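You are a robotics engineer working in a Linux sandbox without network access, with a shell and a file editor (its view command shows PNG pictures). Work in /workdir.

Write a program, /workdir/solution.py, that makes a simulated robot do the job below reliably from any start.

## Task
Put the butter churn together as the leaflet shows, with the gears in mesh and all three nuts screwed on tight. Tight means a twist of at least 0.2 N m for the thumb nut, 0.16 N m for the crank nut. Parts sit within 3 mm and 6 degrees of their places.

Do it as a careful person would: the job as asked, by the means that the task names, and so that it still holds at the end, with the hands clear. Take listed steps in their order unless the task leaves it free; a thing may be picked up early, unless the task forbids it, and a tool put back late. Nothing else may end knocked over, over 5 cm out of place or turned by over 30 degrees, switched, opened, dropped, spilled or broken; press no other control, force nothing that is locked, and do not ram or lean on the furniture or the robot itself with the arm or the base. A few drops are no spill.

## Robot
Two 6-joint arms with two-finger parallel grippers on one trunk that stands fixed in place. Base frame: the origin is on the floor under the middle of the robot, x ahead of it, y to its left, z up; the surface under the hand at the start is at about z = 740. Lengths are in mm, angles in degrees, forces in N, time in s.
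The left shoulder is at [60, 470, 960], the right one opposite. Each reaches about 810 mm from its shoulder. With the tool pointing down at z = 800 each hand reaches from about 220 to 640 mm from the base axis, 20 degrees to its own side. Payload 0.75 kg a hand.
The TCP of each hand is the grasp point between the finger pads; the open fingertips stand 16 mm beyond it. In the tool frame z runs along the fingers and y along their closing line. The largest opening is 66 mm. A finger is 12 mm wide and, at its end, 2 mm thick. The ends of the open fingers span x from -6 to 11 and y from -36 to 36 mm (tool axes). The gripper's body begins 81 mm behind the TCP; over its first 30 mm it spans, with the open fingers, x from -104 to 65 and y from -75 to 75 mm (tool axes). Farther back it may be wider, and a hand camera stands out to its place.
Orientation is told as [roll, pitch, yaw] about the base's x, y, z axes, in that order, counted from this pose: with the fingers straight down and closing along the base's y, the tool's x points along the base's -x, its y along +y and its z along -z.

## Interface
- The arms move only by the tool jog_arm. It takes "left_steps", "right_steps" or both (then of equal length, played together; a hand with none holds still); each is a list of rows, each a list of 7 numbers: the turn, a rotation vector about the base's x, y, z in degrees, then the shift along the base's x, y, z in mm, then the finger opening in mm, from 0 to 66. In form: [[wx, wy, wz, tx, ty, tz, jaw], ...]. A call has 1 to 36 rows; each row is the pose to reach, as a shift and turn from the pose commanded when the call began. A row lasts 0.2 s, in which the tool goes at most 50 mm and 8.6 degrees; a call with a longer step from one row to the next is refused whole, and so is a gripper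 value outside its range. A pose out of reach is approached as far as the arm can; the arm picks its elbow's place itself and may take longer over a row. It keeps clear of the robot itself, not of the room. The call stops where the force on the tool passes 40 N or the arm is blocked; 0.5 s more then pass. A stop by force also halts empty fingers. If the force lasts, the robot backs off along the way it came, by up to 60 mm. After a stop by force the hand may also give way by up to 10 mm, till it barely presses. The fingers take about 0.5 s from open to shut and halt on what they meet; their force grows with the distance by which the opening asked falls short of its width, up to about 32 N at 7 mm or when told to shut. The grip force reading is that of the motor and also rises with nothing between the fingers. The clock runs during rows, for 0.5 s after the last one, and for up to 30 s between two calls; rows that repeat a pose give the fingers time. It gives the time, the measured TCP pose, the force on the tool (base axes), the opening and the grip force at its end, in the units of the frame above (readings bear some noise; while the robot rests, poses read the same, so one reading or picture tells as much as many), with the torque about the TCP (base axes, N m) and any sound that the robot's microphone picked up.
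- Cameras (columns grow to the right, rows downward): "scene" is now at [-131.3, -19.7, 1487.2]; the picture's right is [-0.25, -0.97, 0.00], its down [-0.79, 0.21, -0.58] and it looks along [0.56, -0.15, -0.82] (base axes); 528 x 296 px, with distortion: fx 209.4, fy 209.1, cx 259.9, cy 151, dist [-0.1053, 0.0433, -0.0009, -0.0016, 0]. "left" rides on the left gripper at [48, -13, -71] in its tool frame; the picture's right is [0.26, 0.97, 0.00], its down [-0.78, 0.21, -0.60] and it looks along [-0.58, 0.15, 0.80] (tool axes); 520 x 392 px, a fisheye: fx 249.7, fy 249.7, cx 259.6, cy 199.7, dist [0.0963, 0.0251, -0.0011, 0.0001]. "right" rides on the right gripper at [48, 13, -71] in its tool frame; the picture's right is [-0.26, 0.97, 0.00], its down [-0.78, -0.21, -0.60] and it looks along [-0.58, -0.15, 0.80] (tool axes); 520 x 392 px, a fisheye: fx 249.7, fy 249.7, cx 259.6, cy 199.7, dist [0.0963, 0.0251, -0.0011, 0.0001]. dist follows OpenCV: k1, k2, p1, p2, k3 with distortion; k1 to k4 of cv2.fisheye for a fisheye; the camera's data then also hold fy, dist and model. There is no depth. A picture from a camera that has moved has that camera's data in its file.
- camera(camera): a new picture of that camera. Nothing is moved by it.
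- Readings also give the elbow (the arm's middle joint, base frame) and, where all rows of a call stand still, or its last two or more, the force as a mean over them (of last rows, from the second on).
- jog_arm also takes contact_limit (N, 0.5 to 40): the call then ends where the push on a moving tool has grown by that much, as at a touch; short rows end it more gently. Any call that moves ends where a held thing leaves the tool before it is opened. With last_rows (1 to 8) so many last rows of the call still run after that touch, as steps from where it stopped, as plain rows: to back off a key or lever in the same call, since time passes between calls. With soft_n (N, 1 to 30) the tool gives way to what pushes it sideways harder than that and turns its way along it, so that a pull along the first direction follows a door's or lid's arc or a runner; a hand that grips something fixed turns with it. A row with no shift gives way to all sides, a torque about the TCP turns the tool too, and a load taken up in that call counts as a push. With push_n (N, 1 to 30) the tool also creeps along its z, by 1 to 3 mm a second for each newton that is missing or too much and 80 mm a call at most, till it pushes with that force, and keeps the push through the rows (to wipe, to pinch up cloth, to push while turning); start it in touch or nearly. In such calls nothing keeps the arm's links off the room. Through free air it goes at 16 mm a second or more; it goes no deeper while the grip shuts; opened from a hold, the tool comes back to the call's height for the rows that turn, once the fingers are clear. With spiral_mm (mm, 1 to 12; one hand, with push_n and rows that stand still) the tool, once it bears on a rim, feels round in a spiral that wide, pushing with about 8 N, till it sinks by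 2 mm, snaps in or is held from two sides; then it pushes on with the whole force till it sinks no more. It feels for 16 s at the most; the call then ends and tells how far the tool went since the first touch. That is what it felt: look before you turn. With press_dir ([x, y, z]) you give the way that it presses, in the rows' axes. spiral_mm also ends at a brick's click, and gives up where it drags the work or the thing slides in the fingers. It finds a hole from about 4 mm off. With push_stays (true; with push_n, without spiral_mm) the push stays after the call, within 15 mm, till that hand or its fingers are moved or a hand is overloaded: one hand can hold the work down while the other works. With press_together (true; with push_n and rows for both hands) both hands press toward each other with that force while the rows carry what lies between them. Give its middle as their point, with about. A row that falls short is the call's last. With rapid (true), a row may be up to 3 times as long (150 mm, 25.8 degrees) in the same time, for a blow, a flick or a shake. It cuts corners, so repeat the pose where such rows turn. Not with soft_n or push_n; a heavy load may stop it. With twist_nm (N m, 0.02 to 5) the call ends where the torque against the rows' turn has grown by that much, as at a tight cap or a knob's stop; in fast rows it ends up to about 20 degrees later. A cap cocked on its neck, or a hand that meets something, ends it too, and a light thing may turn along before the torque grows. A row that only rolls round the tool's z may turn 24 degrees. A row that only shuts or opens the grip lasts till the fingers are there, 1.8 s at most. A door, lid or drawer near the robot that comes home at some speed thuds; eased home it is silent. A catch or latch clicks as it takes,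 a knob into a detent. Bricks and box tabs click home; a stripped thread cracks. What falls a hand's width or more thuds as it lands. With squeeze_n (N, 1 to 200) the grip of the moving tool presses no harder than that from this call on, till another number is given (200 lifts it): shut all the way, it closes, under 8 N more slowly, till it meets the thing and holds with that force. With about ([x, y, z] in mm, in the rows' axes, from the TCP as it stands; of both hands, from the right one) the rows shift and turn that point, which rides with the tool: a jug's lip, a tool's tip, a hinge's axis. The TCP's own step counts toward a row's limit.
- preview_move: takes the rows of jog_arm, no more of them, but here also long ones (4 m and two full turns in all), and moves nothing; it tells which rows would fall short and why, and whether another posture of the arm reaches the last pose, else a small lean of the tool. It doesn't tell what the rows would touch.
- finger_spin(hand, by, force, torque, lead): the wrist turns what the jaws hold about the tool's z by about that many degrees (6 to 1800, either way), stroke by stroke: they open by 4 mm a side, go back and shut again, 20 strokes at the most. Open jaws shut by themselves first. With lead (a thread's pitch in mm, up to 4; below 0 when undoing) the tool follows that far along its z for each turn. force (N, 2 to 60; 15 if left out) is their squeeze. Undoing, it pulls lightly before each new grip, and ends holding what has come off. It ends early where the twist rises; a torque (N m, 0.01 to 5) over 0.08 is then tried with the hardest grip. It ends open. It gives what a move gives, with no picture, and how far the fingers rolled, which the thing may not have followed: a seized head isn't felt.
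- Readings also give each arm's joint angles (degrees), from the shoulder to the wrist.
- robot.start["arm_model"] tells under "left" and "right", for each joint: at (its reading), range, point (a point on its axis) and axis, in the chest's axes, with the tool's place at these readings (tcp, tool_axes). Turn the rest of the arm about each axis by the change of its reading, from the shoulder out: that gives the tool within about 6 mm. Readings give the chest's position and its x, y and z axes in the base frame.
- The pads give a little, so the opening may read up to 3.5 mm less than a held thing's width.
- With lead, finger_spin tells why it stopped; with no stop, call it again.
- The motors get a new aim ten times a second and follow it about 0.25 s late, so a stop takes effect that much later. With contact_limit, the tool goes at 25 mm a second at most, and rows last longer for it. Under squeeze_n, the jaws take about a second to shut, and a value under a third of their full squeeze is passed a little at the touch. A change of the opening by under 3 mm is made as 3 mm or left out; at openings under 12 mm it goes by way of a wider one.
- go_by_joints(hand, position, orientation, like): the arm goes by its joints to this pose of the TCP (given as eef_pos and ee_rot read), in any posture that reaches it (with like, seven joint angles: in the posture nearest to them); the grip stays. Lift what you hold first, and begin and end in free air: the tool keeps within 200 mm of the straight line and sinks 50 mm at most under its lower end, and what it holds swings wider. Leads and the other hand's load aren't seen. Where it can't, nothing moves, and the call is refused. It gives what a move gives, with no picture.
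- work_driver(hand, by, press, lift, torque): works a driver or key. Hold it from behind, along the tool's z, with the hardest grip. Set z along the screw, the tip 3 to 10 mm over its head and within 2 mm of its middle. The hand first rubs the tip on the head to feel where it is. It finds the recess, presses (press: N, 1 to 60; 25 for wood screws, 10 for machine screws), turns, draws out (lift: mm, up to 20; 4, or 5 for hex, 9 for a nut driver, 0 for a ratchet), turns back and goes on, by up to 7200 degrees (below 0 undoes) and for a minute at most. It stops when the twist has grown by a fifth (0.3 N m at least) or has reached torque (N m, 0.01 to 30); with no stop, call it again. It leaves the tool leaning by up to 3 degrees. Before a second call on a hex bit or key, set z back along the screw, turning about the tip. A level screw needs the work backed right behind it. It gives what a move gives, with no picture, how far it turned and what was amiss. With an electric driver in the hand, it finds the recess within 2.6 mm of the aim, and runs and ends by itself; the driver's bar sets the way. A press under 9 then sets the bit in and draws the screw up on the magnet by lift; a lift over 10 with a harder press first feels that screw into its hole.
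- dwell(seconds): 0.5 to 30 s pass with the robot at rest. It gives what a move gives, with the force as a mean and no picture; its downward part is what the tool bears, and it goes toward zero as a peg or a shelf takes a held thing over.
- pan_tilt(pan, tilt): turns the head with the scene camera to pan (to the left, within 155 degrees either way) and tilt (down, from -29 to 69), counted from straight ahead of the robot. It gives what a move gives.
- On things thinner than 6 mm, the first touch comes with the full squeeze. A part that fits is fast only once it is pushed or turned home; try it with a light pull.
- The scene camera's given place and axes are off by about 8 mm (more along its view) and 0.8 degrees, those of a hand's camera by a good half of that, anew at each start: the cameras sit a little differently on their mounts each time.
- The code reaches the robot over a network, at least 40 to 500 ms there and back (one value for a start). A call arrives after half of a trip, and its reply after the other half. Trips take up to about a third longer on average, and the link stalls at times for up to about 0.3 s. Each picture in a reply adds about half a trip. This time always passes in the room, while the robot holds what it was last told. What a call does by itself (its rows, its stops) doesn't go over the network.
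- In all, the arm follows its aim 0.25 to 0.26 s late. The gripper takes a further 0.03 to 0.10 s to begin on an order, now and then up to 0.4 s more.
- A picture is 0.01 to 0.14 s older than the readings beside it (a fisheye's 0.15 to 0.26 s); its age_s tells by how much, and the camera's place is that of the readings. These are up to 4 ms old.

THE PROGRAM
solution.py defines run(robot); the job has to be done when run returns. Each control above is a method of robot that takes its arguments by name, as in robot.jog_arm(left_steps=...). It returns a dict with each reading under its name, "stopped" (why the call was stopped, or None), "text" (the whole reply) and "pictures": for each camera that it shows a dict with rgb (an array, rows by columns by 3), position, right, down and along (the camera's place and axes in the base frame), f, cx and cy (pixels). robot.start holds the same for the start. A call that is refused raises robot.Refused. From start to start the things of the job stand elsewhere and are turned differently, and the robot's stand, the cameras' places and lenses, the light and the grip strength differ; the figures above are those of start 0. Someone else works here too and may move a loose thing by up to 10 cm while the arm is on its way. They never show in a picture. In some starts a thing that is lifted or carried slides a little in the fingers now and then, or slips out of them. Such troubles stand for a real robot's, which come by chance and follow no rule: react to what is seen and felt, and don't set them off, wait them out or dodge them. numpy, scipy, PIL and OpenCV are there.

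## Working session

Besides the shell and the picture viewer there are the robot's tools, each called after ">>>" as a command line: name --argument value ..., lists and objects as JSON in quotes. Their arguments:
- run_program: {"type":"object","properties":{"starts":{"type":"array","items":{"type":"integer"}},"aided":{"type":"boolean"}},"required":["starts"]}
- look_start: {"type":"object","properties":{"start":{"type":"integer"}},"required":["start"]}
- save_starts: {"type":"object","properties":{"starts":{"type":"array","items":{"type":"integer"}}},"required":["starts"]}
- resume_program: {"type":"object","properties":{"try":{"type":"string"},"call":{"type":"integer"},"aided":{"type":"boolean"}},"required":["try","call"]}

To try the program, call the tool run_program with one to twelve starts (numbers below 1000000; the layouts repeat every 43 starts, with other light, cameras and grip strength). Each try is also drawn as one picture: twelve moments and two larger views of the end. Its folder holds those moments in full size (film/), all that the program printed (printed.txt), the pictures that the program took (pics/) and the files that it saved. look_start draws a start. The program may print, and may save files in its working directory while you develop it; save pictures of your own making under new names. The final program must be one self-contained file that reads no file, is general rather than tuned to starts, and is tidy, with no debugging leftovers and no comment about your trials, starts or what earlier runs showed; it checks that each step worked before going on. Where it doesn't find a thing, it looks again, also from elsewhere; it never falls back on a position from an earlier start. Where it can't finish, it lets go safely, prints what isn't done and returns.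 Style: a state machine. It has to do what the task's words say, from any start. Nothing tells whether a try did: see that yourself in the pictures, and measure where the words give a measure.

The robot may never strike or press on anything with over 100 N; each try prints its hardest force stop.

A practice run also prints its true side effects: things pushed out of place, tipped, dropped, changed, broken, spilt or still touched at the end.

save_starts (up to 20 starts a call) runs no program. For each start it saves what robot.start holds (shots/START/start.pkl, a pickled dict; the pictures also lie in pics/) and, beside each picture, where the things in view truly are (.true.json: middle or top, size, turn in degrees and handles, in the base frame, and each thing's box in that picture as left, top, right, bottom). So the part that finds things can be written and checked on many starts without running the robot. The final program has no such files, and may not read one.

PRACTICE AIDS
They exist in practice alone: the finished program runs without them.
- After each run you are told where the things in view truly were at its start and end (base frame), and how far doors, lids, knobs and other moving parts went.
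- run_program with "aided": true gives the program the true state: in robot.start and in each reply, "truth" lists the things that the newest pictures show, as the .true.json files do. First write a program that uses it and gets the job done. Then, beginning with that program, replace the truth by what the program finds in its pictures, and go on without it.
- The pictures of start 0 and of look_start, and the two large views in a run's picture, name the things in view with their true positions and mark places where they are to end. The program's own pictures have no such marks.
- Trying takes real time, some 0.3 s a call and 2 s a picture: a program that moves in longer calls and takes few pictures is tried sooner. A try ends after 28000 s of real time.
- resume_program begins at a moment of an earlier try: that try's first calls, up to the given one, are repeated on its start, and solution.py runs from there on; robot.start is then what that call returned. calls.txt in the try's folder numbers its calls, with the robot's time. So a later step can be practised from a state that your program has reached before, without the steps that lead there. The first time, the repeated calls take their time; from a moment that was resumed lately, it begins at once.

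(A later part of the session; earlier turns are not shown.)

```bash
cd /workdir; cat src/p3_sight.py
```

```text
# ---------------------------------------------------------------- pictures

class Picture:
    """One camera picture with its lens."""

    def __init__(self, data):
        self.rgb = np.ascontiguousarray(data['rgb'])
        self.image = cv2.GaussianBlur(self.rgb.astype(np.float32), (0, 0), 0.6)
        self.focal = np.array([data['f'], data.get('fy', data['f'])], float)
        self.centre = np.array([data['cx'], data['cy']], float)
        self.dist = np.asarray(data['dist'], float)
        self.fisheye = data['model'] == 'fisheye'
        axes = np.array([data['right'], data['down'], data['along']], float).T
        self.told = pose(data['position'], Rotation.from_matrix(axes).as_matrix())
        self.size = np.array(self.rgb.shape[1::-1])
        self.free = np.ones(self.rgb.shape[:2], np.uint8)
        self.maps = {}

    def project(self, points):
        """Pixels of points given in the camera's axes."""
        x, y, z = np.moveaxis(np.asarray(points, float), -1, 0)
        k = self.dist
        if self.fisheye:
            r = np.hypot(x, y) + 1e-12
            t = np.minimum(np.arctan2(r, z), 1.6)
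            t2 = t * t
            scale = t * (1 + t2 * (k[0] + t2 * (k[1] + t2 * (k[2] + t2 * k[3])))) / r
            flat = np.stack([x * scale, y * scale], -1)
        else:
            x, y = x / np.maximum(z, 1e-3), y / np.maximum(z, 1e-3)
            r2 = x * x + y * y
            scale = 1 + r2 * (k[0] + r2 * (k[1] + r2 * k[4]))
            flat = np.stack([x * scale + 2 * k[2] * x * y + k[3] * (r2 + 2 * x * x),
                             y * scale + k[2] * (r2 + 2 * y * y) + 2 * k[3] * x * y], -1)
        return flat * self.focal + self.centre

    def rays(self, pixels):
        flat = ((np.asarray(pixels, float) - self.centre) / self.focal).reshape(-1, 1, 2)
        undo = cv2.fisheye.undistortPoints if self.fisheye else cv2.undistortPoints
        flat = undo(flat, np.eye(3), self.dist).reshape(-1, 2)
        return unit(np.c_[flat, np.ones(len(flat))])

    def shows(self, pixels, border=3):
        inside = ((pixels > border) & (pixels < self.size - 1 - border)).all(-1)
        spots = np.clip(np.round(pixels).astype(int), 0, self.size - 1)
        return inside & (self.free[spots[..., 1], spots[..., 0]] > 0)

    def sample(self, pixels, image=None):
        grid = pixels.astype(np.float32).reshape(len(pixels), -1, 2)
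        values = cv2.remap(self.image if image is None else image, grid[..., 0], grid[..., 1],
                           cv2.INTER_LINEAR, borderMode=cv2.BORDER_REPLICATE)
        return values.reshape(pixels.shape[:-1] + values.shape[2:])

    def normals(self, points, directions):
        pixels = self.project(points)
        along = self.project(points + 0.05 * directions) - pixels
        along /= np.linalg.norm(along, axis=-1, keepdims=True) + 1e-12
        return pixels, np.stack([-along[..., 1], along[..., 0]], -1)

    def edge_table(self, pixels, normals, reach, lines):
        """For each half pixel across each point: the offset and strength of the likeliest edge near there."""
        offsets = np.arange(-reach - 1.0, reach + 1.01, 0.5, dtype=np.float32)
        along = np.c_[normals[:, 1], -normals[:, 0]]
        line = pixels[:, None] + offsets[None, :, None] * normals[:, None]
        before, middle, after = (self.sample(line + k * along[:, None]) for k in (-0.8, 0, 0.8))
        profile = (before + middle + after) / 3
        slope = np.linalg.norm(profile[:, 2:] - profile[:, :-2], axis=-1)
        if lines.any():
            grey = profile[lines].mean(-1)
            slope[lines] = 3 * (cv2.GaussianBlur(grey, (15, 1), 4) - cv2.GaussianBlur(grey, (5, 1), 1))[:, 1:-1]
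        askew = np.linalg.norm(after - before, axis=-1)[:, 2:-2] / 1.6
        left, top, right = slope[:, :-2], slope[:, 1:-1], slope[:, 2:]
        offsets = offsets[2:-2]
        strength = ((top >= left) & (top > right) & (top > 2.5)) * top ** 3 / (top ** 2 + 2 * askew ** 2 + 1e-6)
        exact = offsets + 0.25 * np.clip((left - right) / np.minimum(left - 2 * top + right, -1e-6), -1, 1)
        nearness = 1 / (1 + (offsets[:, None] - offsets) ** 2)
        best = ((strength / (strength + 8))[:, None, :] * nearness).argmax(2)
        return np.take_along_axis(exact, best, 1), np.take_along_axis(strength, best, 1)

    def grain(self, blur):
        """Map of the edges' directions, as the cosine and sine of twice their normal's angle."""
        if blur not in self.maps:
            smooth = cv2.GaussianBlur(self.image, (0, 0), 0.7)
            gx, gy = cv2.Sobel(smooth, -1, 1, 0) / 8, cv2.Sobel(smooth, -1, 0, 1) / 8
            xx, xy, yy = (gx * gx).sum(2), (gx * gy).sum(2), (gy * gy).sum(2)
            field = np.dstack([xx - yy, 2 * xy]) * (self.free / (xx + yy + 16))[..., None]
            self.maps[blur] = cv2.GaussianBlur(field, (0, 0), blur)
        return self.maps[blur]

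    def tint(self, colour, blur):
        """Map from 0 to 1 of how well each pixel has the colour."""
        if (colour, blur) not in self.maps:
            match = np.clip(colour(*np.moveaxis(self.image, -1, 0)), 0, 1)
            self.maps[colour, blur] = cv2.GaussianBlur(match, (0, 0), blur)
        return self.maps[colour, blur]

    def mask(self, shape, T):
        """Marks what a near shape covers."""
        covered = np.zeros_like(self.free)
        for solid in shape.solids:
            corners = np.vstack([solid.low, solid.high])
            points = np.vstack([a + np.linspace(0, 1, 7)[:, None] * (corners - a)[:, None] for a in corners])
            pixels = np.clip(self.project(apply(T, points.reshape(-1, 3))), -2000, 2000)
            cv2.fillConvexPoly(covered, cv2.convexHull(np.round(pixels).astype(np.int32)), 1)
        self.free = 1 - cv2.dilate(covered, np.ones((5, 5), np.uint8))
        self.maps = {}


# ---------------------------------------------------------------- fitting shapes to pictures
# Poses are in the camera's axes here; a doubt is the covariance of a step in the shape's own axes.

PROBE = 0.01
PROBES = [nudge(step) for step in PROBE * np.eye(6)]


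def outline(picture, shape, T, screens=(), whole=False):
    """The shape's edge points that should show, with their directions and tags."""
    eye = inv(T)[:3, 3]
    points, directions, tags = shape.edges(eye)
    keep = np.ones(len(points), bool) if whole else picture.shows(picture.project(apply(T, points)))
    keep[keep] = ~shape.hides(points[keep], eye)
    for other, U in screens:
        keep[keep] = ~other.hides(apply(inv(U) @ T, points[keep]), inv(U)[:3, 3])
    return points[keep], directions[keep], tags[keep]


def contour_sides(shape, T, points, directions):
    """For each edge point: 1 or -1 where the shape fills only that side of it, else 0."""
    eye = inv(T)[:3, 3]
    across = unit(np.cross(points - eye, directions))
    filled = [shape.hides(eye + 4 * (points + side * across - eye), eye, 0) for side in (0.7, -0.7)]
    return filled[0].astype(int) - filled[1]


def sketch(picture, shape, T, screens, count):
    """A sample of the shape's edge points, with their directions and the sides on which its colour lies."""
    points, directions, tags = outline(picture, shape, T, screens, whole=True)
    chosen = np.random.default_rng(0).permutation(len(points))[:count]
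    points, directions = points[chosen], directions[chosen]
    return points, directions, contour_sides(shape, T, points, directions) * shape.painted(tags[chosen])


def likeness(picture, pixels, normals, sides, colour, blur, edges=1.0):
    """For each point: how well the picture shows an edge there, with the colour on its filled side."""
    field = picture.sample(pixels, picture.grain(blur))
    nx, ny = normals[..., 0], normals[..., 1]
    match = edges * (field[..., 0] * (nx * nx - ny * ny) + field[..., 1] * 2 * nx * ny) * np.sqrt(blur)
    if colour:
        tint, gap = picture.tint(colour, blur), (1 + blur) * normals
        ahead, behind = picture.sample(pixels + gap, tint), picture.sample(pixels - gap, tint)
        match = match + 1.5 * sides * (ahead - behind) + 0.15 * (sides == 0) * (ahead + behind)
    return match * picture.shows(pixels)


def hunt(picture, shape, colour, T, doubt, screens=(), tries=150, edges=1.0):
    """The pose within the doubt at which the shape's edges and colour match best."""
    random = np.random.default_rng(0)
    values, axes = np.linalg.eigh(doubt)
    scale = axes * np.sqrt(values)
    middle, width, merit = np.zeros(6), np.eye(6), 0.0
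    for round_ in range(12):
        if round_ % 4 == 0:
            points, directions, sides = sketch(picture, shape, T @ nudge(scale @ middle), screens, 160)
            if len(points) < 8:
                return T, 0.0
        draws = middle + random.standard_normal((tries, 6)) @ width.T
        draws[0] = middle
        steps = draws @ scale.T
        turns = T[:3, :3] @ Rotation.from_rotvec(steps[:, 3:], degrees=True).as_matrix()
        placed = points @ turns.transpose(0, 2, 1) + apply(T, steps[:, :3])[:, None]
        pixels, normals = picture.normals(placed, directions @ turns.transpose(0, 2, 1))
        scatter = np.sqrt(np.mean(((pixels - pixels[0]) * normals).sum(-1) ** 2))
        blur = min((1, 2, 4, 8), key=lambda b: abs(np.log(b * 3 / (scatter + 0.1))))
        merits = likeness(picture, pixels, normals, sides, colour, blur, edges).mean(1) - 0.003 * (draws ** 2).sum(1)
        elite = draws[np.argsort(-merits)[:max(10, tries // 12)]]
        width = np.linalg.cholesky(0.45 * width @ width.T + 0.55 * np.cov(elite.T))
        middle, merit = elite.mean(0), float(merits.max())
    return T @ nudge(scale @ middle), merit


def sweep(picture, shape, colour, spots, height, yaws, count=5):
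    """The likeliest poses of an upright shape among these spots and yaws, in the base frame."""
    view, best = inv(picture.camera), np.full((len(spots), 2), -1.0)
    cells = np.unique(spots // 120, axis=0, return_inverse=True)[1].ravel()
    for cell, yaw in itertools.product(np.unique(cells), yaws):
        members = np.flatnonzero(cells == cell)
        if colour and shape.radius < 100:
            hearts = apply(view, apply(upright(0, 0, height, yaw), shape.heart) + np.c_[spots[members], 0 * members])
            members = members[picture.sample(picture.project(hearts)[None], picture.tint(colour, 4))[0] > 0.1]
        if not len(members):
            continue
        middle = spots[members].mean(0)
        T = view @ upright(*middle, height, yaw)
        points, directions, sides = sketch(picture, shape, T, (), 90)
        placed = apply(T, points)
        normals = picture.normals(placed, directions @ T[:3, :3].T)[1]
        pixels = picture.project(placed + ((spots[members] - middle) @ view[:3, :2].T)[:, None])
        merits = likeness(picture, pixels, normals, sides, colour, 2).mean(1)
        better = merits > best[members, 0]
        best[members[better]] = np.c_[merits, np.full(len(merits), yaw)][better]
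    found = []
    while len(found) < count and len(best) and best[:, 0].max() > 0.25:
        k = best[:, 0].argmax()
        found.append((best[k, 0], upright(*spots[k], height, best[k, 1])))
        best[np.linalg.norm(spots - spots[k], axis=1) < 10 + shape.radius / 3, 0] = -1
    return found


class Fit:
    """A shape drawn onto a picture's edges, from a start that is near the truth."""

    def __init__(self, picture, shape, start, expected, doubt, screens=(), contour=False):
        self.picture, self.expected, self.belief = picture, expected, np.linalg.inv(doubt)
        self.pose, self.support, self.count, self.merit, self.weights = start, 0.0, 0, 0.0, np.zeros((6, 6))
        self.random = np.random.default_rng(0)
        for limit, stages in ((300, ((12, 3.0), (8, 1.5))), (900, ((4, 0), (4, 0)))):
            self.points, self.directions, self.tags = outline(picture, shape, self.pose, screens)
            if contour and len(self.points):
                self.keep(contour_sides(shape, self.pose, self.points, self.directions) != 0)
            if len(self.points) < 12:
                return
            self.keep(self.random.permutation(len(self.points))[:limit])
            for reach, scatter in stages:
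                self.draw(reach, scatter)
        self.count = len(self.points)
        self.matched = (self.strength > 5) & (np.abs(self.offsets) < 0.9)
        self.support = float(self.matched.mean())

    def keep(self, chosen):
        self.points, self.directions, self.tags = self.points[chosen], self.directions[chosen], self.tags[chosen]

    def draw(self, reach, scatter):
        """Lets many poses, scattered by so many pixels, sink onto the edges, and takes the best."""
        T, count = self.pose, len(self.points)
        self.pixels, normals = self.picture.normals(apply(T, self.points), self.directions @ T[:3, :3].T)
        moved = self.picture.project(np.array([apply(T @ step, self.points) for step in PROBES]))
        slopes = ((moved - self.pixels) * normals).sum(-1) / PROBE
        squares = (slopes[:, None] * slopes).reshape(36, count).T
        places, strengths = self.picture.edge_table(self.pixels, normals, reach, self.tags == 'line')
        astray, share = step_of(inv(T) @ self.expected), min(1, 80 / count)
        soft = np.linalg.cholesky(np.linalg.inv(6 * slopes @ slopes.T / count + self.belief * scatter ** 2 + 1e-9 * np.eye(6)))
        steps = np.zeros((1, 6))
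        for width in (scatter, scatter / 2) if scatter else (0,):
            if width:
                steps = np.vstack([steps, np.resize(steps, (60, 6)) + width * self.random.standard_normal((60, 6)) @ soft.T])
            for kernel in np.geomspace(max(width * 0.7, 1), 0.8, 9):
                shifts = steps @ slopes
                cells = np.arange(count), np.clip(np.round(2 * (shifts + reach)).astype(int), 0, places.shape[1] - 1)
                offsets, strength = places[cells] - shifts, strengths[cells]
                clear = share * strength / (strength + 8)
                merits = (clear * np.exp(-offsets ** 2)).sum(1) - 0.15 * ((astray - steps) @ self.belief * (astray - steps)).sum(1)
                weight = 4 * clear / (1 + (offsets / kernel) ** 2) ** 2
                weights = (weight @ squares).reshape(-1, 6, 6)
                pull = (weight * offsets) @ slopes.T + (astray - steps) @ self.belief
                steps = steps + 1.5 * np.linalg.solve(weights + self.belief, pull[..., None])[..., 0]
            order = np.argsort(-merits)
            steps = steps[order[:5]]
        self.pose, self.merit, self.weights = T @ nudge(steps[0]), float(merits[order[0]]), weights[order[0]]
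        self.offsets, self.strength = offsets[order[0]], strength[order[0]]
```

```bash
cd /workdir; cat src/p4_arm.py src/p5_bench.py
```

```text
# ---------------------------------------------------------------- arms

JOINTS = [0, 1, 3, 4, 5, 6]
FINE = [1, 3, 4]
DOWN = np.diag([-1.0, 1.0, -1.0])
PLAY = np.array([0.22, 0.6, 0.5, 0.15, 0.18, 0.35])
DROOP = np.array([0.0, 0.00127, 0.0015, 0.0, 0.0, 0.0])
REACH = 588.0
OPEN = 66.0


class Trouble(Exception):
    """A step did not work."""


def eased(count):
    """Shares of a way, row by row, that begin and end gently."""
    shares = np.arange(1, count + 1) / count
    return shares - 0.2 * np.sin(2 * np.pi * shares) / (2 * np.pi)


class Chain:
    """An arm's kinematics."""

    def __init__(self, model, chest):
        self.rest = np.array(model['at'])[JOINTS]
        self.limits = np.array(model['range'])[JOINTS]
        self.points = np.array(model['point'])[JOINTS] + chest
        self.axes = unit(np.array(model['axis'])[JOINTS])
        self.tool = pose(np.array(model['tcp']) + chest, Rotation.from_matrix(np.array(model['tool_axes']).T).as_matrix())
        self.shoulder, self.sense = self.points[1], np.sign(self.axes[0, 2])
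        self.hand = norm(self.tool[:3, 3] - self.points[4])

    def forward(self, joints):
        """The tool's pose, and a point and the direction of each joint's axis."""
        T, points, axes = np.eye(4), np.zeros((6, 3)), np.zeros((6, 3))
        for k, angle in enumerate(joints - self.rest):
            points[k], axes[k] = apply(T, self.points[k]), T[:3, :3] @ self.axes[k]
            R = turn(self.axes[k] * angle)
            T = T @ pose(self.points[k] - R @ self.points[k], R)
        return T @ self.tool, points, axes

    def slopes(self, joints, point=(0, 0, 0)):
        """The tool's pose, and how a point of the tool shifts and turns with each joint."""
        T, points, axes = self.forward(joints)
        return T, np.r_[np.radians(np.cross(axes, apply(T, point) - points)).T, axes.T]

    def load(self, joints):
        """The moment of the arm's own weight about each joint, in units of the hand's weight."""
        T, points, axes = self.forward(joints)
        masses = [(1, 0.6, (points[1] + points[2]) / 2), (2, 0.6, points[3]), (5, 1.0, (points[4] + T[:3, 3]) / 2)]
        return sum(-mass * np.cross(axes, place - points)[:, 2] * (np.arange(6) <= link) for link, mass, place in masses)

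    def wrist(self, T):
        return T[:3, 3] - self.hand * T[:3, 2]

    def inverse(self, goal, joints=None):
        if joints is None:
            heading = bearing(self.wrist(goal) - self.shoulder)
            joints = np.array([self.sense * heading, 30, 80, 0, 60, self.sense * wrap(heading - yaw_of(goal @ pose(axes=DOWN)))])
        for _ in range(30):
            T, J = self.slopes(joints)
            error = np.r_[goal[:3, 3] - T[:3, 3], turn_of(goal[:3, :3] @ T[:3, :3].T)]
            if np.abs(error).max() < 2e-3:
                break
            step = np.linalg.solve(J.T @ J + 1e-5 * np.eye(6), J.T @ error)
            joints = joints + step / max(1, np.abs(step).max() / 20)
        return joints


class Arm:
    """One arm with its camera. Poses are true ones: the readings put right by the calibration."""

    def __init__(self, robot, side):
        self.robot, self.side, start = robot, side, robot.start
        self.chain = Chain(start['arm_model'][side], np.array(start['chest position']))
        self.errors = np.zeros(8)
        self.take(start)
        self.aimed, self.sure, self.trail, self.jaw = self.joints, False, np.zeros(6), OPEN
        self.told_mount = inv(self.chain.forward(self.joints)[0]) @ Picture(start['pictures'][side]).told
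        self.mount, self.mounts, self.cargo = self.told_mount, [], None

    def take(self, reply):
        self.reply = reply
        read = {name: reply[f'{self.side}_{name}'] for name in ('eef_pos', 'ee_rot', 'joint angles', 'opening', 'ft_force')}
        axes = Rotation.from_euler('xyz', read['ee_rot'], degrees=True).as_matrix() @ DOWN
        self.joints = self.chain.inverse(pose(read['eef_pos'], axes), np.array(read['joint angles'])[JOINTS])
        self.opening, self.force = read['opening'], np.array(read['ft_force'])
        self.twist = float(axes[:, 2] @ reply[self.side + '_ft_torque'])

    def bent(self, joints, errors=None):
        """The links' true angles at these readings: each has an offset, and two give under the arm's weight."""
        errors = self.errors if errors is None else errors
        return joints + errors[:6] + np.r_[0, errors[6:], 0, 0, 0] * (self.chain.load(joints) - (0, 800, 350, 0, 0, 0)) / 1000

    @property
    def pose(self):
        return self.chain.forward(self.bent(self.joints))[0]

    def joints_for(self, goal, near=None):
        angles = self.chain.inverse(goal, None if near is None else near + self.errors[:6])
        return 2 * angles - self.errors[:6] - self.bent(angles - self.errors[:6])

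    def stretch(self, goal):
        return norm(self.chain.wrist(goal) - self.chain.shoulder)

    def axes(self, place, lean=0.0, roll=0.0):
        """Fingers down and leaning away from the shoulder; without roll the camera is on the shoulder's side."""
        heading = bearing(np.asarray(place) - self.chain.shoulder)
        return turn((0, 0, heading)) @ turn((0, -lean, 0)) @ turn((0, 0, roll)) @ DOWN

    # -- motion

    @property
    def slack(self):
        """How far each joint's aim lies beyond the one that would just hold it."""
        return self.aimed - self.aim(self.joints, 0)

    def aim(self, joints, slack):
        """The angles to command, so that the soft joints come to rest at these readings."""
        return joints - DROOP * self.chain.load(joints) - self.trail + slack

    def rows_for(self, aims):
        origin = self.chain.forward(self.aimed)[0]
        poses = [self.chain.forward(aim)[0] for aim in aims]
        return [[*map(float, turn_of(T[:3, :3] @ origin[:3, :3].T)), *map(float, (T - origin)[:3, 3]), self.jaw] for T in poses]

    @staticmethod
    def taken_up(slack, change):
        """The slack that each joint needs to make its change."""
        way = np.sign(change)
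        return np.where(way == 0, slack, way * np.clip(way * slack, PLAY, 1.35 * PLAY))

    @property
    def dropped(self):
        return self.cargo is not None and self.opening < 0.6 * self.cargo.grip.width

    def account(self, reply, aim):
        self.take(reply)
        if 'out of reach' in reply['text'] or 'would meet the robot' in reply['text']:
            reply['stopped'] = reply['stopped'] or 'out of reach'
        self.aimed = self.joints if reply['stopped'] else aim
        self.sure &= not reply['stopped']
        if self.dropped:
            raise Trouble(f'the {self.cargo.name} slipped out of the {self.side} hand')
        return reply

    def anchor(self):
        """In free air: commands a whole pose, so that the aim is known exactly."""
        aim = self.aim(self.joints, 0)
        T = self.chain.forward(aim)[0]
        angles = Rotation.from_matrix(T[:3, :3] @ DOWN).as_euler('xyz', degrees=True)
        self.sure = True
        self.account(self.robot.go_by_joints(hand=self.side, position=T[:3, 3].tolist(), orientation=angles.tolist()), aim)

    def way(self, goal):
        """Poses along the straight way to a goal, turning the way round that the last joint allows."""
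        start, end = self.pose, self.joints_for(goal)
        swing = goal[:3, :3] @ start[:3, :3].T
        expected = self.chain.sense * (end[0] - self.joints[0] - wrap(end[5]) + self.joints[5])
        yaw = expected + wrap(yaw_of(swing) - expected)
        tilt = turn_of(turn((0, 0, -yaw)) @ swing)
        count = int(max(norm((goal - start)[:3, 3]), 3 * abs(yaw), 3 * norm(tilt)) / 20) + 2
        return [pose(start[:3, 3] + share * (goal - start)[:3, 3], turn((0, 0, share * yaw)) @ turn(share * tilt) @ start[:3, :3])
                for share in np.linspace(0, 1, count)]

    def course(self, poses, places):
        """Joint readings and slacks at these fractional places along a list of poses."""
        path, slacks, joints, slack = [], [], self.joints, self.slack
        for place in places:
            k = min(int(place), len(poses) - 2)
            before, joints = joints, self.joints_for(between(poses[k], poses[k + 1], place - k), joints)
            way = np.sign(joints - before) * (np.abs(joints - before) > 0.05)
            slack = np.where(way == 0, slack, way * PLAY)
            path.append(joints)
            slacks.append(slack)
        return np.array(path), np.array(slacks)

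    def play(self, path, slacks, hold=1, **options):
        aims = [self.aim(joints, slack) for joints, slack in zip(path, slacks)]
        return self.account(self.robot.jog_arm(**{self.side + '_steps': self.rows_for(aims + aims[-1:] * hold)}, **options), aims[-1])

    def follow(self, poses, pace):
        """Goes along poses through free air, and learns how the joints trail their aims."""
        if max(map(self.stretch, poses[1:])) > max(REACH + 10, self.stretch(poses[0])):
            raise Trouble(f'the {self.side} hand cannot reach {np.round(poses[-1][:3, 3])}')
        steps = [step_of(inv(A) @ B) for A, B in zip(poses, poses[1:])]
        lengths = np.cumsum([0] + [max(norm(step[:3]), 5 * norm(step[3:]), 1e-3) for step in steps])
        legs = int(lengths[-1] / (27 * pace)) + 1
        for leg in range(legs):
            shares = (leg + eased(int(1.2 * lengths[-1] / legs / pace + 1.5))) / legs
            before = self.joints
            path, slacks = self.course(poses, np.interp(shares * lengths[-1], lengths, np.arange(len(poses))))
            reply = self.play(path, slacks, hold=2)
            if reply['stopped']:
                raise Trouble(f'the {self.side} arm was stopped: {reply["stopped"]}')
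            slack, moved = self.slack, np.abs(self.joints - before) > 1.5
            self.trail += np.where(moved, 0.5 * (slacks[-1] - slack), np.clip(slack, -1.35 * PLAY, 1.35 * PLAY) - slack)

    def travel(self, goal, pace=25.0):
        self.follow(self.way(goal), pace)

    def slide(self, goal):
        """A short straight move while the tool may be touching something."""
        return self.play(*self.course([self.pose, goal], eased(int(norm((goal - self.pose)[:3, 3]) / 5) + 2)))

    def miss(self, goal, point):
        T = self.pose
        return np.r_[apply(goal, point) - apply(T, point), turn_of(goal[:3, :3] @ T[:3, :3].T)]

    def settle(self, goal, point=(0, 0, 0), within=(0.8, 1.5, 1.2), tries=8):
        """Creeps to a pose till a point of the tool is within (sideways, up or down, degrees) of its place."""
        rested = np.zeros(6, bool)
        for _ in range(tries):
            error = self.miss(goal, point)
            roll = error[3:] @ self.pose[:3, 2]
            if norm(error[3:] - roll * self.pose[:3, 2]) > within[2] or norm(error[:2]) > 3 + within[0]:
                change = self.joints_for(goal, self.joints) - self.joints
            elif abs(error[2]) > within[1] or norm(error[:2]) > within[0] or abs(roll) > within[2]:
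                change = self.change_for(error[:3], point) + np.r_[np.zeros(5), roll * self.chain.sense]
                change *= (1, abs(error[2]) > within[1], 1, 1, 1, abs(roll) > within[2] / 2)
            else:
                return True
            moving = np.abs(change) > 0.1
            slack = np.where(moving, self.taken_up(self.slack, change), self.slack * rested)
            self.shift(change * moving, slack)
            rested = ~moving
        return False

    def shift(self, change, slack, **options):
        """A small move of the joints, which ends with this slack."""
        count = int(np.abs(change + slack - self.slack).sum() / 4) + 1
        shares = np.arange(1, count + 1)[:, None] / count
        return self.play(self.joints + shares * change, self.slack + shares * (slack - self.slack), **options)

    def relax(self):
        """Stops pressing on whatever the hand touches."""
        self.shift(np.zeros(6), np.zeros(6))

    def change_for(self, shift, point):
        """Changes of the shoulder and wrist joints that shift a point of the tool."""
        change = np.zeros(6)
        change[FINE] = np.linalg.solve(self.chain.slopes(self.bent(self.joints), point)[1][:3, FINE], shift)
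        return change

    def dip(self, shift, point):
        """Lowers a point of the tool from the shoulder, steering it with the wrist."""
        change = self.change_for(shift, point)
        slack = self.taken_up(self.slack, change * (np.abs(change) > 0.1))
        shares = np.linspace(0, 1, 6)[1:, None] ** np.array([1, 1, 1, 0.01, 0.01, 1])
        return self.play(self.joints + shares * change, self.slack + shares * (slack - self.slack))

    def peck(self, shift, point, roll=0.0, lift=3.4):
        """Lifts off from the shoulder, and comes down again with the aim shifted."""
        change = self.change_for(shift, point) + np.r_[np.zeros(5), roll]
        path = [self.joints + share * change - np.r_[0, height * lift, 0, 0, 0, 0]
                for share, height in zip((0, 0, 0.5) + (1,) * 7, (0.5, 1, 1, 1, 1, 0.8, 0.6, 0.4, 0.2, 0))]
        return self.play(path, [self.slack] * len(path))

    def roll(self, angle, pace=20.0, axis=0.0, **options):
        """Turns the tool clockwise as seen from behind, about its own axis or one that lies so far along its x."""
        T, count = self.chain.forward(self.aimed)[0], int(np.ceil(abs(angle) / pace))
        angles = np.linspace(0, angle, count + 1)[1:]
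        poses = [T @ upright(axis, 0, 0, part) @ pose((-axis, 0, 0)) for part in angles]
        rows = [[*map(float, T[:3, 2] * part), *map(float, (U - T)[:3, 3]), self.jaw] for part, U in zip(angles, poses)]
        aim = self.chain.inverse(poses[-1], self.aimed + np.r_[np.zeros(5), angle * self.chain.sense])
        return self.account(self.robot.jog_arm(**{self.side + '_steps': rows + rows[-1:]}, **options), aim)

    def grip(self, opening, **options):
        self.jaw = float(np.clip(opening, 0, OPEN))
        self.play([self.joints], [self.slack], hold=2, **options)
        return self.opening

    # -- camera

    def snap(self, gauge=False):
        picture = Picture(self.robot.camera(camera=self.side)['pictures'][self.side])
        if gauge:
            self.gauge_mount(picture)
        picture.mask(finger_shape(round(self.opening, 1)), inv(self.mount))
        picture.joints, picture.tool = self.joints, self.pose
        picture.camera = picture.tool @ self.mount
        return picture

    def gauge_mount(self, picture):
        """Finds how the camera sits on the hand, from the outline of the fingers."""
        fingers, told = finger_shape(round(self.opening, 1)), inv(self.told_mount)
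        doubt = carry_over(self.told_mount) @ spread(3.5, 3.5, 5, 0.25, 0.25, 0.25) @ carry_over(self.told_mount).T
        start, _ = hunt(picture, fingers, dark, told, doubt, edges=0.3)
        fit = Fit(picture, fingers, start, told, doubt, contour=True)
        self.mounts.append((fit.support, step_of(told @ inv(fit.pose))))
        best = max(support for support, _ in self.mounts)
        self.mount = self.told_mount @ nudge(np.median([step for support, step in self.mounts if support > best - 0.1], axis=0))


ARM_DOUBT = spread(0.6, 0.6, 0.6, 0.15, 0.15, 0.15)


def calibrate(arms, sightings, marks):
    """Finds the arms' joint errors and the frame's places that best explain all sightings of the frame.

    A sighting is (arm, joints, fit, index of the frame's place); a mark is (x, y, yaw) of such a place.
    """
    deviation = np.r_[np.tile([3.0] * 6 + [1.0] * 2, len(arms)), np.tile([200.0, 200, 60], len(marks))]
    expected = np.r_[np.zeros(8 * len(arms)), np.ravel(marks)]
    state = np.r_[np.ravel([arm.errors for arm in arms]), np.ravel(marks)]
    for _ in range(6):
        weights, pull = np.diag(deviation ** -2), (expected - state) / deviation ** 2
        for arm, joints, fit, mark in sightings:
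            index = np.r_[8 * arms.index(arm) + np.arange(8), 8 * len(arms) + 3 * mark + np.arange(3)]

            def misfit(values):
                camera = arm.chain.forward(arm.bent(joints, values[:8]))[0] @ arm.mount
                return step_of(inv(camera @ fit.pose) @ upright(values[8], values[9], TABLE, values[10]))
            error = misfit(state[index])
            J = np.array([misfit(state[index] + step) - error for step in 0.01 * np.eye(11)]).T / 0.01
            lever = carry_over(inv(fit.pose))
            trust = np.linalg.inv(np.linalg.inv(fit.weights + 1e-4 * np.eye(6)) + lever @ ARM_DOUBT @ lever.T)
            fit.misfit = float(error @ trust @ error)
            trust = trust / np.sqrt(1 + fit.misfit / 20)
            weights[np.ix_(index, index)] += J.T @ trust @ J
            pull[index] -= J.T @ trust @ error
        state = state + np.linalg.solve(weights, pull)
    for k, arm in enumerate(arms):
        arm.errors = state[8 * k:8 * k + 8]
    return state[8 * len(arms):].reshape(-1, 3)
# ---------------------------------------------------------------- the table and what stands on it

NEAR_SIDE, FAR_SIDE, HALF_WIDTH = 180.0, 720.0, 660.0
SIGHT, CLOSE_SIGHT = 520.0, 340.0
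STANDS = [(295, -55), (280, -45), (265, -35), (250, -30)]
RESTING = spread(9, 9, 2.5, 0.3, 0.3, 6)
KNOWN = spread(2.5, 2.5, 1.2, 0.3, 0.3, 2)
VIEW_DOUBT = spread(1.2, 1.2, 1.2, 0.3, 0.3, 0.3)


def table_spots(picture, step, sight=SIGHT):
    """A grid over the part of the table that a picture shows."""
    spots = np.mgrid[NEAR_SIDE:FAR_SIDE:step, -HALF_WIDTH:HALF_WIDTH:step].reshape(2, -1).T
    seen = apply(inv(picture.camera), np.c_[spots, np.full(len(spots), TABLE + 15)])
    return spots[picture.shows(picture.project(seen)) & (np.linalg.norm(seen, axis=1) < sight) & (seen[:, 2] > 0)]


def levelled(T):
    return upright(*T[:3, 3], yaw_of(T))


class Bench:
    """All that is known of the frame, the parts and the trays."""

    def __init__(self):
        self.frame = Thing('frame', frame_shape(), green, 0.42, 1.0, range(-90, 90, 15), twins=(180,))
        self.frame.local = np.eye(4)
        self.trays = [Thing('tray', tray_shape(*size), white, 0.65, 2.0, range(0, 180, 6)) for size in ((245, 270, 14), (118, 355, 20))]
        self.parts = churn_parts()
        self.named = {thing.name: thing for thing in (self.frame, *self.parts)}

    def loose(self):
        return [part for part in self.parts if part.local is None and part.held is None]

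    def known(self):
        return [thing for thing in (self.frame, *self.trays, *self.parts) if thing.pose is not None]

    def rested(self, T):
        """The pose stood upright on the table or on a tray, unless it lies on top of something else."""
        if T[2, 3] > TABLE + 25:
            return levelled(T)
        in_tray = any(tray.sure and tray.shape.solids[0].hole.distance(apply(inv(tray.pose), [T[:3, 3]]))[0] < 0
                      for tray in self.trays)
        return upright(*T[:2, 3], TABLE + TRAY_FLOOR * in_tray, yaw_of(T))

    def gap(self, points, margins=0.0, without=None):
        """How much room these points have, beyond their margins, from all that stands about."""
        gap, margins = 30.0, np.broadcast_to(margins, len(points))
        for thing in self.known():
            if thing is not without and thing.held is None:
                local = apply(inv(thing.pose), points)
                near = (np.hypot(local[:, 0], local[:, 1]) < thing.rough.radius + 40) & (local[:, 2] < thing.rough.height + 40)
                if near.any():
                    gap = min(gap, float((thing.rough.distance(local[near]) - margins[near]).min()))
        return gap

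    # -- the churn

    def move_churn(self, T):
        for thing in (self.frame, *self.parts):
            if thing.local is not None:
                thing.pose = T @ thing.local

    def mount(self, part, T):
        """Notes that a part sits on the churn, by where its top is."""
        local = inv(self.frame.pose) @ T
        part.local = upright(*apply(local, (0, 0, part.shape.height))[:2], part.seat.place[2], yaw_of(local))
        part.pose, part.sure = self.frame.pose @ part.local, True

    def seats(self, part):
        """The poses in the frame in which a part fits onto what it goes on."""
        on = self.named[part.seat.on]
        place = apply(on.local, np.subtract(part.seat.place, (0, 0, 0) if on is self.frame else on.seat.place))
        yaw = yaw_of(on.local)
        if part.name == 'large gear':
            pinion = self.named['small gear'].local
            line = bearing(pinion[:3, 3] - place)
            yaw = line - wrap(yaw_of(pinion) - line, 30) * 12 / 30
        return [upright(*place, yaw + more) for more in range(0, 360, part.seat.period or 10)]

    def lane(self):
        """The frame's way to a stand where both hands reach it from above: first nearer, then sideways."""
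        start = upright(*self.frame.pose[:2, 3], TABLE, yaw_of(self.frame.pose))
        for x, y in STANDS:
            corners = [start, shifted(start, (x - start[0, 3], 0, 0)), upright(x, y, TABLE, 180 * round(yaw_of(start) / 180))]
            lane = [between(A, B, share) for A, B in zip(corners, corners[1:])
                    for share in np.linspace(0, 1, int(apart(A, B) / 70) + 2)[1:]]
            if not any(self.swept(tray, tray.pose, lane[-2:]) for tray in self.trays if tray.sure):
                break
        return lane

    def swept(self, thing, T, lane):
        points = apply(T, thing.rough.points) * (1, 1, 0) + (0, 0, TABLE + 5)
        return any(self.frame.shape.solids[0].distance(apply(inv(U), points)).min() < 12 for U in lane)

    def hinders(self, part, T, lane):
        """Whether a part would be in the frame's way, or too near its posts to be picked up."""
        posts = apply(lane[-1], [(POST[0], side * POST[1], 0) for side in (1, -1)])
        return np.linalg.norm((posts - T[:3, 3])[:, :2], axis=1).min() < 105 or T[2, 3] < TABLE + 3 and self.swept(part, T, lane)

    # -- seeing

    @staticmethod
    def shown(picture, thing, T, sight=SIGHT + 60):
        """The share of a thing that a picture would show."""
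        points = apply(inv(picture.camera) @ T, thing.rough.points)
        return float((picture.shows(picture.project(points)) & (np.linalg.norm(points, axis=1) < sight)).mean())

    def measure(self, picture, thing, expected, doubt, camera=VIEW_DOUBT, twins=False):
        """Fits a thing near where it is expected. The fit tells where it was 'seen', its 'score' and whether it is 'good'."""
        view = inv(picture.camera)
        screens = [(other.rough, view @ other.pose) for other in self.known()
                   if other is not thing and other.sure and apart(other.pose, expected) < 150]

        def belief(T):
            lever = carry_over(inv(T))
            return T, doubt + lever @ camera @ lever.T

        def match(T):
            points, directions, sides = sketch(picture, thing.shape, T, screens, 900)
            pixels, normals = picture.normals(apply(T, points)[None], directions[None] @ T[:3, :3].T)
            return float(likeness(picture, pixels, normals, sides, thing.colour, 1).sum() / max(picture.shows(pixels).sum(), 1))

        prior = belief(view @ expected)
        fit = Fit(picture, thing.shape, hunt(picture, thing.shape, thing.colour, *prior, screens)[0], *prior, screens)
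        if twins and thing.twins and fit.count:
            twist = max((upright(0, 0, 0, yaw) for yaw in (0, *thing.twins)), key=lambda twist: match(fit.pose @ twist))
            fit = Fit(picture, thing.shape, fit.pose @ twist, *belief(prior[0] @ twist), screens)
        fit.seen, fit.good = picture.camera @ fit.pose, fit.support >= thing.least and fit.count >= 25
        fit.score = fit.support + match(fit.pose) if fit.good else 0.0
        return fit

    def review(self, picture, wanted):
        """Checks the places of the loose parts that a picture shows from near by, and seeks those that are gone."""
        checked = [part for part in self.loose() if part.pose is not None
                   and (part is wanted or self.shown(picture, part, part.pose, CLOSE_SIGHT) > 0.8)]
        for part in checked:
            fit, part.sure = self.measure(picture, part, part.pose, RESTING), False
            if fit.good and not any(other.sure for other in self.overlapping(part, fit.seen)):
                self.note(part, fit.seen)
        self.discover([picture], checked)

    def discover(self, pictures, things):
        """Looks all over the pictures for those things whose places are not known, and trusts the best finds first."""
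        finds = []
        for picture, thing in itertools.product(pictures, [thing for thing in things if not thing.sure]):
            spots = table_spots(picture, 7.0 if thing in self.trays else 3.5)
            for _, T in sweep(picture, thing.rough, thing.colour, spots, TABLE + 3, thing.yaws):
                if self.shown(picture, thing, T) > 0.7 and not any(other.sure for other in self.overlapping(thing, T)):
                    fit = self.measure(picture, thing, T, spread(3, 3, 3, 0.3, 0.3, 10))
                    if fit.score > thing.telling:
                        finds.append((fit.score / thing.telling * 0.8 ** sum(apart(T, U) < 20 for U in thing.misses), thing, fit.seen))
        for _, thing, T in sorted(finds, key=lambda find: (find[1] not in self.trays, -find[0])):
            if not thing.sure and not any(other.sure for other in self.overlapping(thing, T)):
                self.note(thing, T)

    def overlapping(self, thing, T):
        def within(a, A, b, B):
            return b.rough.distance(apply(inv(B) @ A, [(0, 0, 6), a.rough.heart])).min() < 6
        if thing in self.trays:
            return [tray for tray in self.trays if tray is not thing and tray.sure and apart(tray.pose, T) < 170]
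        return [other for other in self.known() if other is not thing and other not in self.trays and T[2, 3] < TABLE + 25
                and (within(thing, T, other, other.pose) or within(other, other.pose, thing, T))]

    def note(self, thing, T):
        for other in self.overlapping(thing, T):
            if other.local is None:
                other.pose = None
        thing.pose, thing.sure = upright(*T[:2, 3], TABLE, yaw_of(T)) if thing in self.trays else self.rested(T), True
```

```bash
cd /workdir; cat src/p6_hand.py
```

```text
# ---------------------------------------------------------------- a hand at work

CLEAR = 10.0
BACK_OFF = 70.0
LIFT = 40.0
SEATED = 3.0
STROKE = 158.0
FINGERTIP = 16.2
PAD_MIDDLE = 3.0

Grasp = namedtuple('Grasp', 'cost thing grip tool')


def backed(T, distance):
    return T @ pose((0, 0, -distance))


def raised(T, height):
    return shifted(T, height * UP)


def grasp_pose(thing, grip, yaw, lean):
    """The tool's pose in the axes of the thing that it pinches."""
    axes = turn((0, 0, yaw)) @ turn((0, -lean, 0)) @ DOWN
    point = np.r_[grip.at, grip.tip + (FINGERTIP - grip.pinch[2]) * np.cos(np.radians(lean)) + 5.5 * np.sin(np.radians(lean))]
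    return pose(turn((0, 0, yaw * thing.round)) @ point - axes @ grip.pinch, axes)


class Hand(Arm):
    """An arm that knows the bench and handles its things."""

    def __init__(self, robot, side, bench):
        super().__init__(robot, side)
        self.bench, self.sign = bench, np.sign(self.chain.shoulder[1])
        self.idle_twists = [-0.13]

    # -- getting about

    def room(self, T, opening, without=None):
        points, margins = hand_skin(round(opening))
        return self.bench.gap(apply(T, points), margins, without)

    def within_reach(self, T):
        """The pose, drawn toward the shoulder if need be."""
        out = self.chain.wrist(T) - self.chain.shoulder
        excess = norm(out[:2]) - np.sqrt(max(REACH ** 2 - out[2] ** 2, 0))
        return shifted(T, -max(excess, 0) * unit(out * (1, 1, 0)))

    def cleared(self, T):
        """The pose, raised till the hand and its load are well clear of all things, even if the load slides."""
        part = self.cargo
        for height in range(0, 300, 6):
            U = self.within_reach(raised(T, height))
            if self.room(U, max(self.jaw, self.opening)) >= CLEAR and (
                    part is None or self.bench.gap(apply(raised(U @ part.held, -part.leeway), part.skin)) >= CLEAR):
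                break
        return U

    def go(self, goal):
        """Goes to a pose, over whatever is in the way."""
        if not self.sure:
            self.anchor()
        way = self.way(goal)
        lifts = maximum_filter1d([(self.cleared(T) - T)[2, 3] for T in way], 5)
        lifts = np.minimum(np.maximum.accumulate(lifts), np.maximum.accumulate(lifts[::-1])[::-1])
        path = [self.within_reach(raised(T, lift)) for T, lift in zip(way, lifts)]
        if lifts[0] > 0:
            self.travel(path[0], 20)
        self.follow([self.pose, *path[1:]], 35 if self.cargo is None else 25)
        if lifts[-1] > 0:
            self.travel(goal, 15)

    def park(self):
        place = np.array([330, self.sign * 380, 1010.0])
        if norm(self.pose[:3, 3] - place) > 25:
            self.jaw = OPEN
            self.go(pose(place, self.axes(place, 0, -self.sign * 20)))

    def view(self, place, distance, lean=0, roll=0, gauge=False):
        """A picture with this place in the part of it that the fingers leave free."""
        offset = np.array([48, 0, -71]) + distance * np.array([-0.31, 0, 0.95])
        for lean in range(lean, 46):
            axes = self.axes(place, lean, roll)
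            T = pose(place - axes @ offset, axes)
            if self.stretch(T) < REACH - 8:
                break
        self.jaw = OPEN
        self.go(self.cleared(T))
        return self.snap(gauge)

    def strain(self, poses, opening, without=None, roll=0.0):
        """How awkward it is to work through these poses: infinite where they are out of reach or blocked."""
        if max(map(self.stretch, poses)) > REACH - 2:
            return np.inf
        joints = self.joints_for(poses[0])
        room = min(self.room(T, opening, without) for T in poses)
        if room < -2 or (joints < self.chain.limits[:, 0] + 8).any() or (joints > self.chain.limits[:, 1] - 8).any():
            return np.inf
        points = apply(poses[0], hand_skin(round(opening))[0])
        beyond = (points[:, 0] - 0.58 * (points[:, 2] - TABLE)).max() - 645
        return abs(joints[5] - roll) / 60 + 0.8 * max(6 - room, 0) + np.clip(beyond / 15, 0, 2)

    # -- taking

    def best_grasp(self, thing, grip):
        heading = bearing(thing.pose[:3, 3] - self.chain.shoulder) - yaw_of(thing.pose)
        best = Grasp(np.inf, thing, grip, None)
        for lean, yaw in itertools.product(range(grip.lean, 39, 3), grip.yaws or heading + np.arange(-150, 151, 15)):
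            cost = (lean - grip.lean) / 10 + 3 * (lean > 0 and not any(grip.pinch[:2]))
            if cost < best.cost:
                tool = grasp_pose(thing, grip, yaw, lean)
                T = thing.pose @ tool
                cost += self.strain([T, backed(T, BACK_OFF / 2), backed(T, BACK_OFF), raised(T, LIFT)], grip.opening, thing)
                best = min(best, Grasp(cost, thing, grip, tool), key=lambda grasp: grasp.cost)
        return best

    def reach_for(self, grasp):
        """Brings the open fingers around a thing, looking twice on the way."""
        thing, self.jaw = grasp.thing, grasp.grip.opening
        self.go(backed(thing.pose @ grasp.tool, BACK_OFF))
        for doubt, distance, pace in ((RESTING, 28, 20), (KNOWN, 5, 10)):
            fit = self.bench.measure(self.snap(), thing, levelled(thing.pose), doubt)
            if not fit.good:
                thing.sure = False
                raise Trouble(f'the {thing.name} is not where it was')
            thing.pose = fit.seen
            self.travel(backed(thing.pose @ grasp.tool, distance), pace)
        self.settle(thing.pose @ grasp.tool, grasp.grip.pinch, (0.6, 0.8, 1))

    def clasp(self, name, width):
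        if abs(self.grip(0) - width) > 2.8:
            raise Trouble(f'the fingers closed to {self.opening:.0f} mm, not on the {name}')

    def pick_up(self, grasp):
        part = grasp.thing
        self.reach_for(grasp)
        self.clasp(part.name, part.grip.width)
        held = inv(self.pose) @ part.pose
        part.held = part.grasped = shifted(held, (0, -apply(held @ grasp.tool, part.grip.pinch)[1], 0))
        self.cargo, part.score = part, np.inf
        self.travel(raised(self.pose, LIFT), 12)
        self.check_hold(self.snap(), first=True)

    def check_hold(self, picture, first=False):
        """Sees how the load lies in the fingers, where it may have slid or swung."""
        part = self.cargo

        def measure(drop, slack):
            held = shifted(part.grasped, -drop * part.grasped[:3, 2])
            lever = carry_over(inv(held))
            doubt = lever @ spread(1.5 * slack, 1, 1.5 * slack, 1.5, 2.5 * slack, 2.5, about=part.grip.pinch) @ lever.T
            return self.bench.measure(picture, part, picture.tool @ held, doubt, VIEW_DOUBT / 100, first)
        fit, slid = measure(0, 1), False
        if first or fit.score < 0.9 * part.score:
            other = max((measure(drop, 3) for drop in np.arange(0, part.leeway, 7)), key=lambda fit: fit.score)
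            slid = other.score > 1.08 * fit.score
            fit = other if slid else fit
        if fit.good:
            part.held, part.score = inv(picture.tool) @ fit.seen, fit.score
            part.grasped = part.held if slid or first else part.grasped
        part.pose = picture.tool @ part.held

    def release(self, opening):
        """Lets go and draws the fingers back."""
        if self.cargo is not None:
            self.cargo.pose, self.cargo.held, self.cargo = self.pose @ self.cargo.held, None, None
        self.relax()
        self.grip(opening)
        self.travel(self.within_reach(backed(self.pose, 55)), 15)

    # -- putting down

    def holding(self, T):
        """The tool's pose that holds the load at T."""
        return T @ inv(self.cargo.held)

    def gap_to(self, T):
        """The shift and turn that would bring the load to T."""
        return self.miss(self.holding(T), self.cargo.held[:3, 3])

    def free_spot(self, taker, lane):
        """The nearest pose for the load that leaves room around it, and that the taker reaches with ease."""
        part, now = self.cargo, self.pose @ self.cargo.held
        spots = np.mgrid[240:500:20, -380:390:20].reshape(2, -1).T
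        for spot in sorted(spots, key=lambda spot: norm(spot - now[:2, 3])):
            swing = bearing(spot - self.chain.shoulder[:2]) - bearing(now[:3, 3] - self.chain.shoulder)
            T = self.bench.rested(upright(*spot, TABLE, yaw_of(now) + swing))
            easy = taker.stretch(pose(apply(T, (0, 0, part.grip.tip + 90)), taker.axes(T[:3, 3], part.grip.lean))) < REACH - 25
            if easy and self.bench.gap(apply(T, part.skin)) > 25 and not self.bench.hinders(part, T, lane):
                if self.strain([self.holding(raised(T, height)) for height in (0, LIFT)], part.grip.opening) < 4:
                    return T
        raise Trouble(f'there is no room to put the {part.name} down')

    def set_down(self, T):
        part = self.cargo
        self.go(self.holding(raised(T, 25)))
        self.check_hold(self.snap())
        self.travel(self.holding(raised(T, 6)), 10)
        for _ in range(4):
            before = self.gap_to(T)[2]
            self.dip((0, 0, min(before, 0) - 3), part.held[:3, 3])
            if self.gap_to(T)[2] < before + 1:
                break
        self.release(part.grip.opening)
        part.pose = self.bench.rested(part.pose)

    # -- putting on

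    def see_churn(self, picture, guide):
        """Brings the churn's place up to date by one of its parts; tells whether that was there."""
        guide = self.bench.named[guide]
        for doubt in (KNOWN, RESTING):
            fit = self.bench.measure(picture, guide, levelled(guide.pose), doubt)
            if fit.good:
                self.bench.move_churn(fit.seen @ inv(guide.local))
                break
        return fit.good

    def watch(self):
        picture = self.snap()
        self.check_hold(picture)
        return self.see_churn(picture, self.cargo.seat.guide)

    def best_seat(self):
        """The load's pose in the frame that this hand reaches most easily, or None if it is held badly for that."""
        part = self.cargo
        if part.thread and (tilt_of(pose(axes=DOWN) @ part.held) > 4.5 or norm(part.held[:2, 3]) > 2.0):
            return None
        seats = self.bench.seats(part)
        strains = [self.strain([self.holding(raised(self.bench.frame.pose @ seat, height)) for height in (0, part.seat.entry + 30)],
                               part.grip.opening, roll=-110 if part.thread else 0) for seat in seats]
        return seats[np.argmin(strains)] if min(strains) < np.inf else None

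    def hover(self, seat):
        """Brings the load to just above where it meets its seat."""
        part, frame = self.cargo, self.bench.frame

        def above(height):
            return self.holding(raised(frame.pose @ seat, part.seat.entry + height))
        door = self.holding(shifted(frame.pose @ seat, frame.pose[:3, :3] @ part.seat.door)) if part.seat.door else above(24)
        self.go(self.cleared(door))
        if not (self.watch() or self.watch()):
            frame.sure = False
            raise Trouble('the churn is not where it was')
        top = above(20 if part.seat.door else (self.pose - above(0))[2, 3])
        self.travel(top, 15)
        self.settle(top, part.held[:3, 3], (1.5, 3, 1.5), 3)
        self.watch()
        self.travel(above(10), 15)
        self.settle(above(6), part.held[:3, 3], (1.2, 2.5, 1.2), 4)
        self.watch()

    def feel_about(self, seat, attempt):
        """Lifts the load off what it has met, and comes down a little to one side."""
        if attempt % 3 == 0:
            self.watch()
        gap = self.gap_to(self.bench.frame.pose @ seat)
        aside = turn((0, 0, 137.5 * attempt)) @ (0.7 * np.sqrt(max(attempt - 2, 0)), 0, 0)
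        period = self.cargo.seat.period
        twist = gap[5] + (0, 0, 3, -3, 6, -6)[attempt % 6] * (0.2 if period == 360 else 1) if period else 0
        self.peck(0.8 * (gap[:3] + aside) * (1, 1, 0), self.cargo.held[:3, 3], -twist * self.chain.sense)

    def lower(self, seat):
        """Feels the load onto what it goes on, and down till it sits."""
        part, attempts = self.cargo, 0
        aim = height = -self.gap_to(self.bench.frame.pose @ seat)[2]
        while height > SEATED or (height < aim + 1.5 and height > -SEATED):
            gap = self.gap_to(self.bench.frame.pose @ seat)
            if height > aim + 3.5:
                if attempts == 18:
                    raise Trouble(f'the {part.name} stays {height:.0f} mm above its seat')
                self.feel_about(seat, attempts)
                attempts += 1
            elif 14 < height < part.seat.entry - 2:
                aim = max(height - 14, 6)
                centre = self.gap_to(self.bench.frame.pose @ pose(part.seat.place, seat[:3, :3]))[:2]
                self.slide(shifted(self.pose, np.r_[0.5 * (centre - np.clip(centre, -1.5, 1.5)), aim - height]))
            else:
                aim = min(max(height - 12, -4), part.seat.entry - 6, height - 3)
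                self.dip(np.r_[gap[:2] * (height > part.seat.entry), aim - height], part.held[:3, 3])
            height = -self.gap_to(self.bench.frame.pose @ seat)[2]

    # -- screwing

    def start_thread(self, seat):
        """Stands the nut on its stud and gives it a first turn, which has to draw it down."""
        nut = self.cargo
        self.dip(self.gap_to(raised(self.bench.frame.pose @ seat, nut.seat.entry - 5))[:3], nut.held[:3, 3])
        for attempt in range(7):
            self.watch()
            gap = self.gap_to(raised(self.bench.frame.pose @ seat, nut.seat.entry))
            if norm(gap[:2]) < 1.0 + 0.1 * attempt and abs(gap[2]) < SEATED:
                break
            self.peck(0.8 * gap[:3] * (1, 1, 0), nut.held[:3, 3])
        before, angle = self.pose, self.joints[5]
        self.roll(STROKE - angle, 12, twist_nm=0.15)
        nut.turned = self.joints[5] - angle
        if self.reply['stopped'] or (before - self.pose)[2, 3] < 0.45 * PITCH * nut.turned / 360:
            raise Trouble(f'the thread of the {nut.name} did not take')
        self.bench.mount(nut, self.pose @ nut.held)
        nut.held, self.cargo = None, None

    def around(self, nut, height=0.0):
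        """The tool's pose, rolled as it is now, that pinches a nut on its stud."""
        height += PITCH * max(nut.thread.turn - nut.turned, 0) / 360 + nut.grip.tip + 1 + FINGERTIP
        return nut.pose @ upright(0, 0, height, yaw_of(inv(nut.pose) @ self.pose @ pose(axes=DOWN))) @ pose(axes=DOWN)

    def regrip(self, nut, firmly=False):
        """Opens, rolls back and shuts again. A firm grip lies deeper, with the nut in the middle of the pads."""
        self.relax()
        self.grip(nut.grip.opening - 4)
        self.settle(self.around(nut), nut.grip.pinch, (2, 2.5, 3))
        self.roll(-STROKE - self.joints[5], 23)
        self.settle(self.around(nut) @ pose((-PAD_MIDDLE * firmly, 0, 2 * firmly)), nut.grip.pinch, (1, 1.5, 1.5))
        self.clasp(nut.name, nut.grip.width)

    def run_down(self, nut):
        """Turns a nut stroke by stroke till it is nearly down, and notes the twist that the wrist reads meanwhile."""
        while nut.turned < nut.thread.turn - 60:
            if self.joints[5] > STROKE - 25 or self.jaw > 0:
                self.regrip(nut)
            angle = self.joints[5]
            self.roll(min(STROKE - 12 - angle, nut.thread.turn - 50 - nut.turned), 16, twist_nm=0.15)
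            nut.turned += self.joints[5] - angle
            if self.reply['stopped']:
                break
            self.idle_twists.append(self.twist)

    def wrench(self, nut):
        """Turns on in small steps till the nut is tight or the fingers slide over its knurl; gives the greatest twist."""
        self.regrip(nut, firmly=True)
        most, borne = 0.0, 0
        while most < nut.thread.twist and borne < 70 and self.joints[5] < STROKE - 12 and self.opening > nut.grip.width - 2:
            step = 2.5 if most > 0.1 else 6
            self.roll(step, axis=PAD_MIDDLE)
            most = max(most, np.median(self.idle_twists) - self.twist)
            borne += step * (most > 0.1)
            nut.turned += step
        return most

    def tighten(self, nut):
        for _ in range(3):
            self.run_down(nut)
            twist = self.wrench(nut)
            if twist > nut.thread.needed + 0.02:
                break
        self.release(nut.grip.opening - 4)
        if twist < nut.thread.needed:
            raise Trouble(f'the {nut.name} is not tight yet')
```

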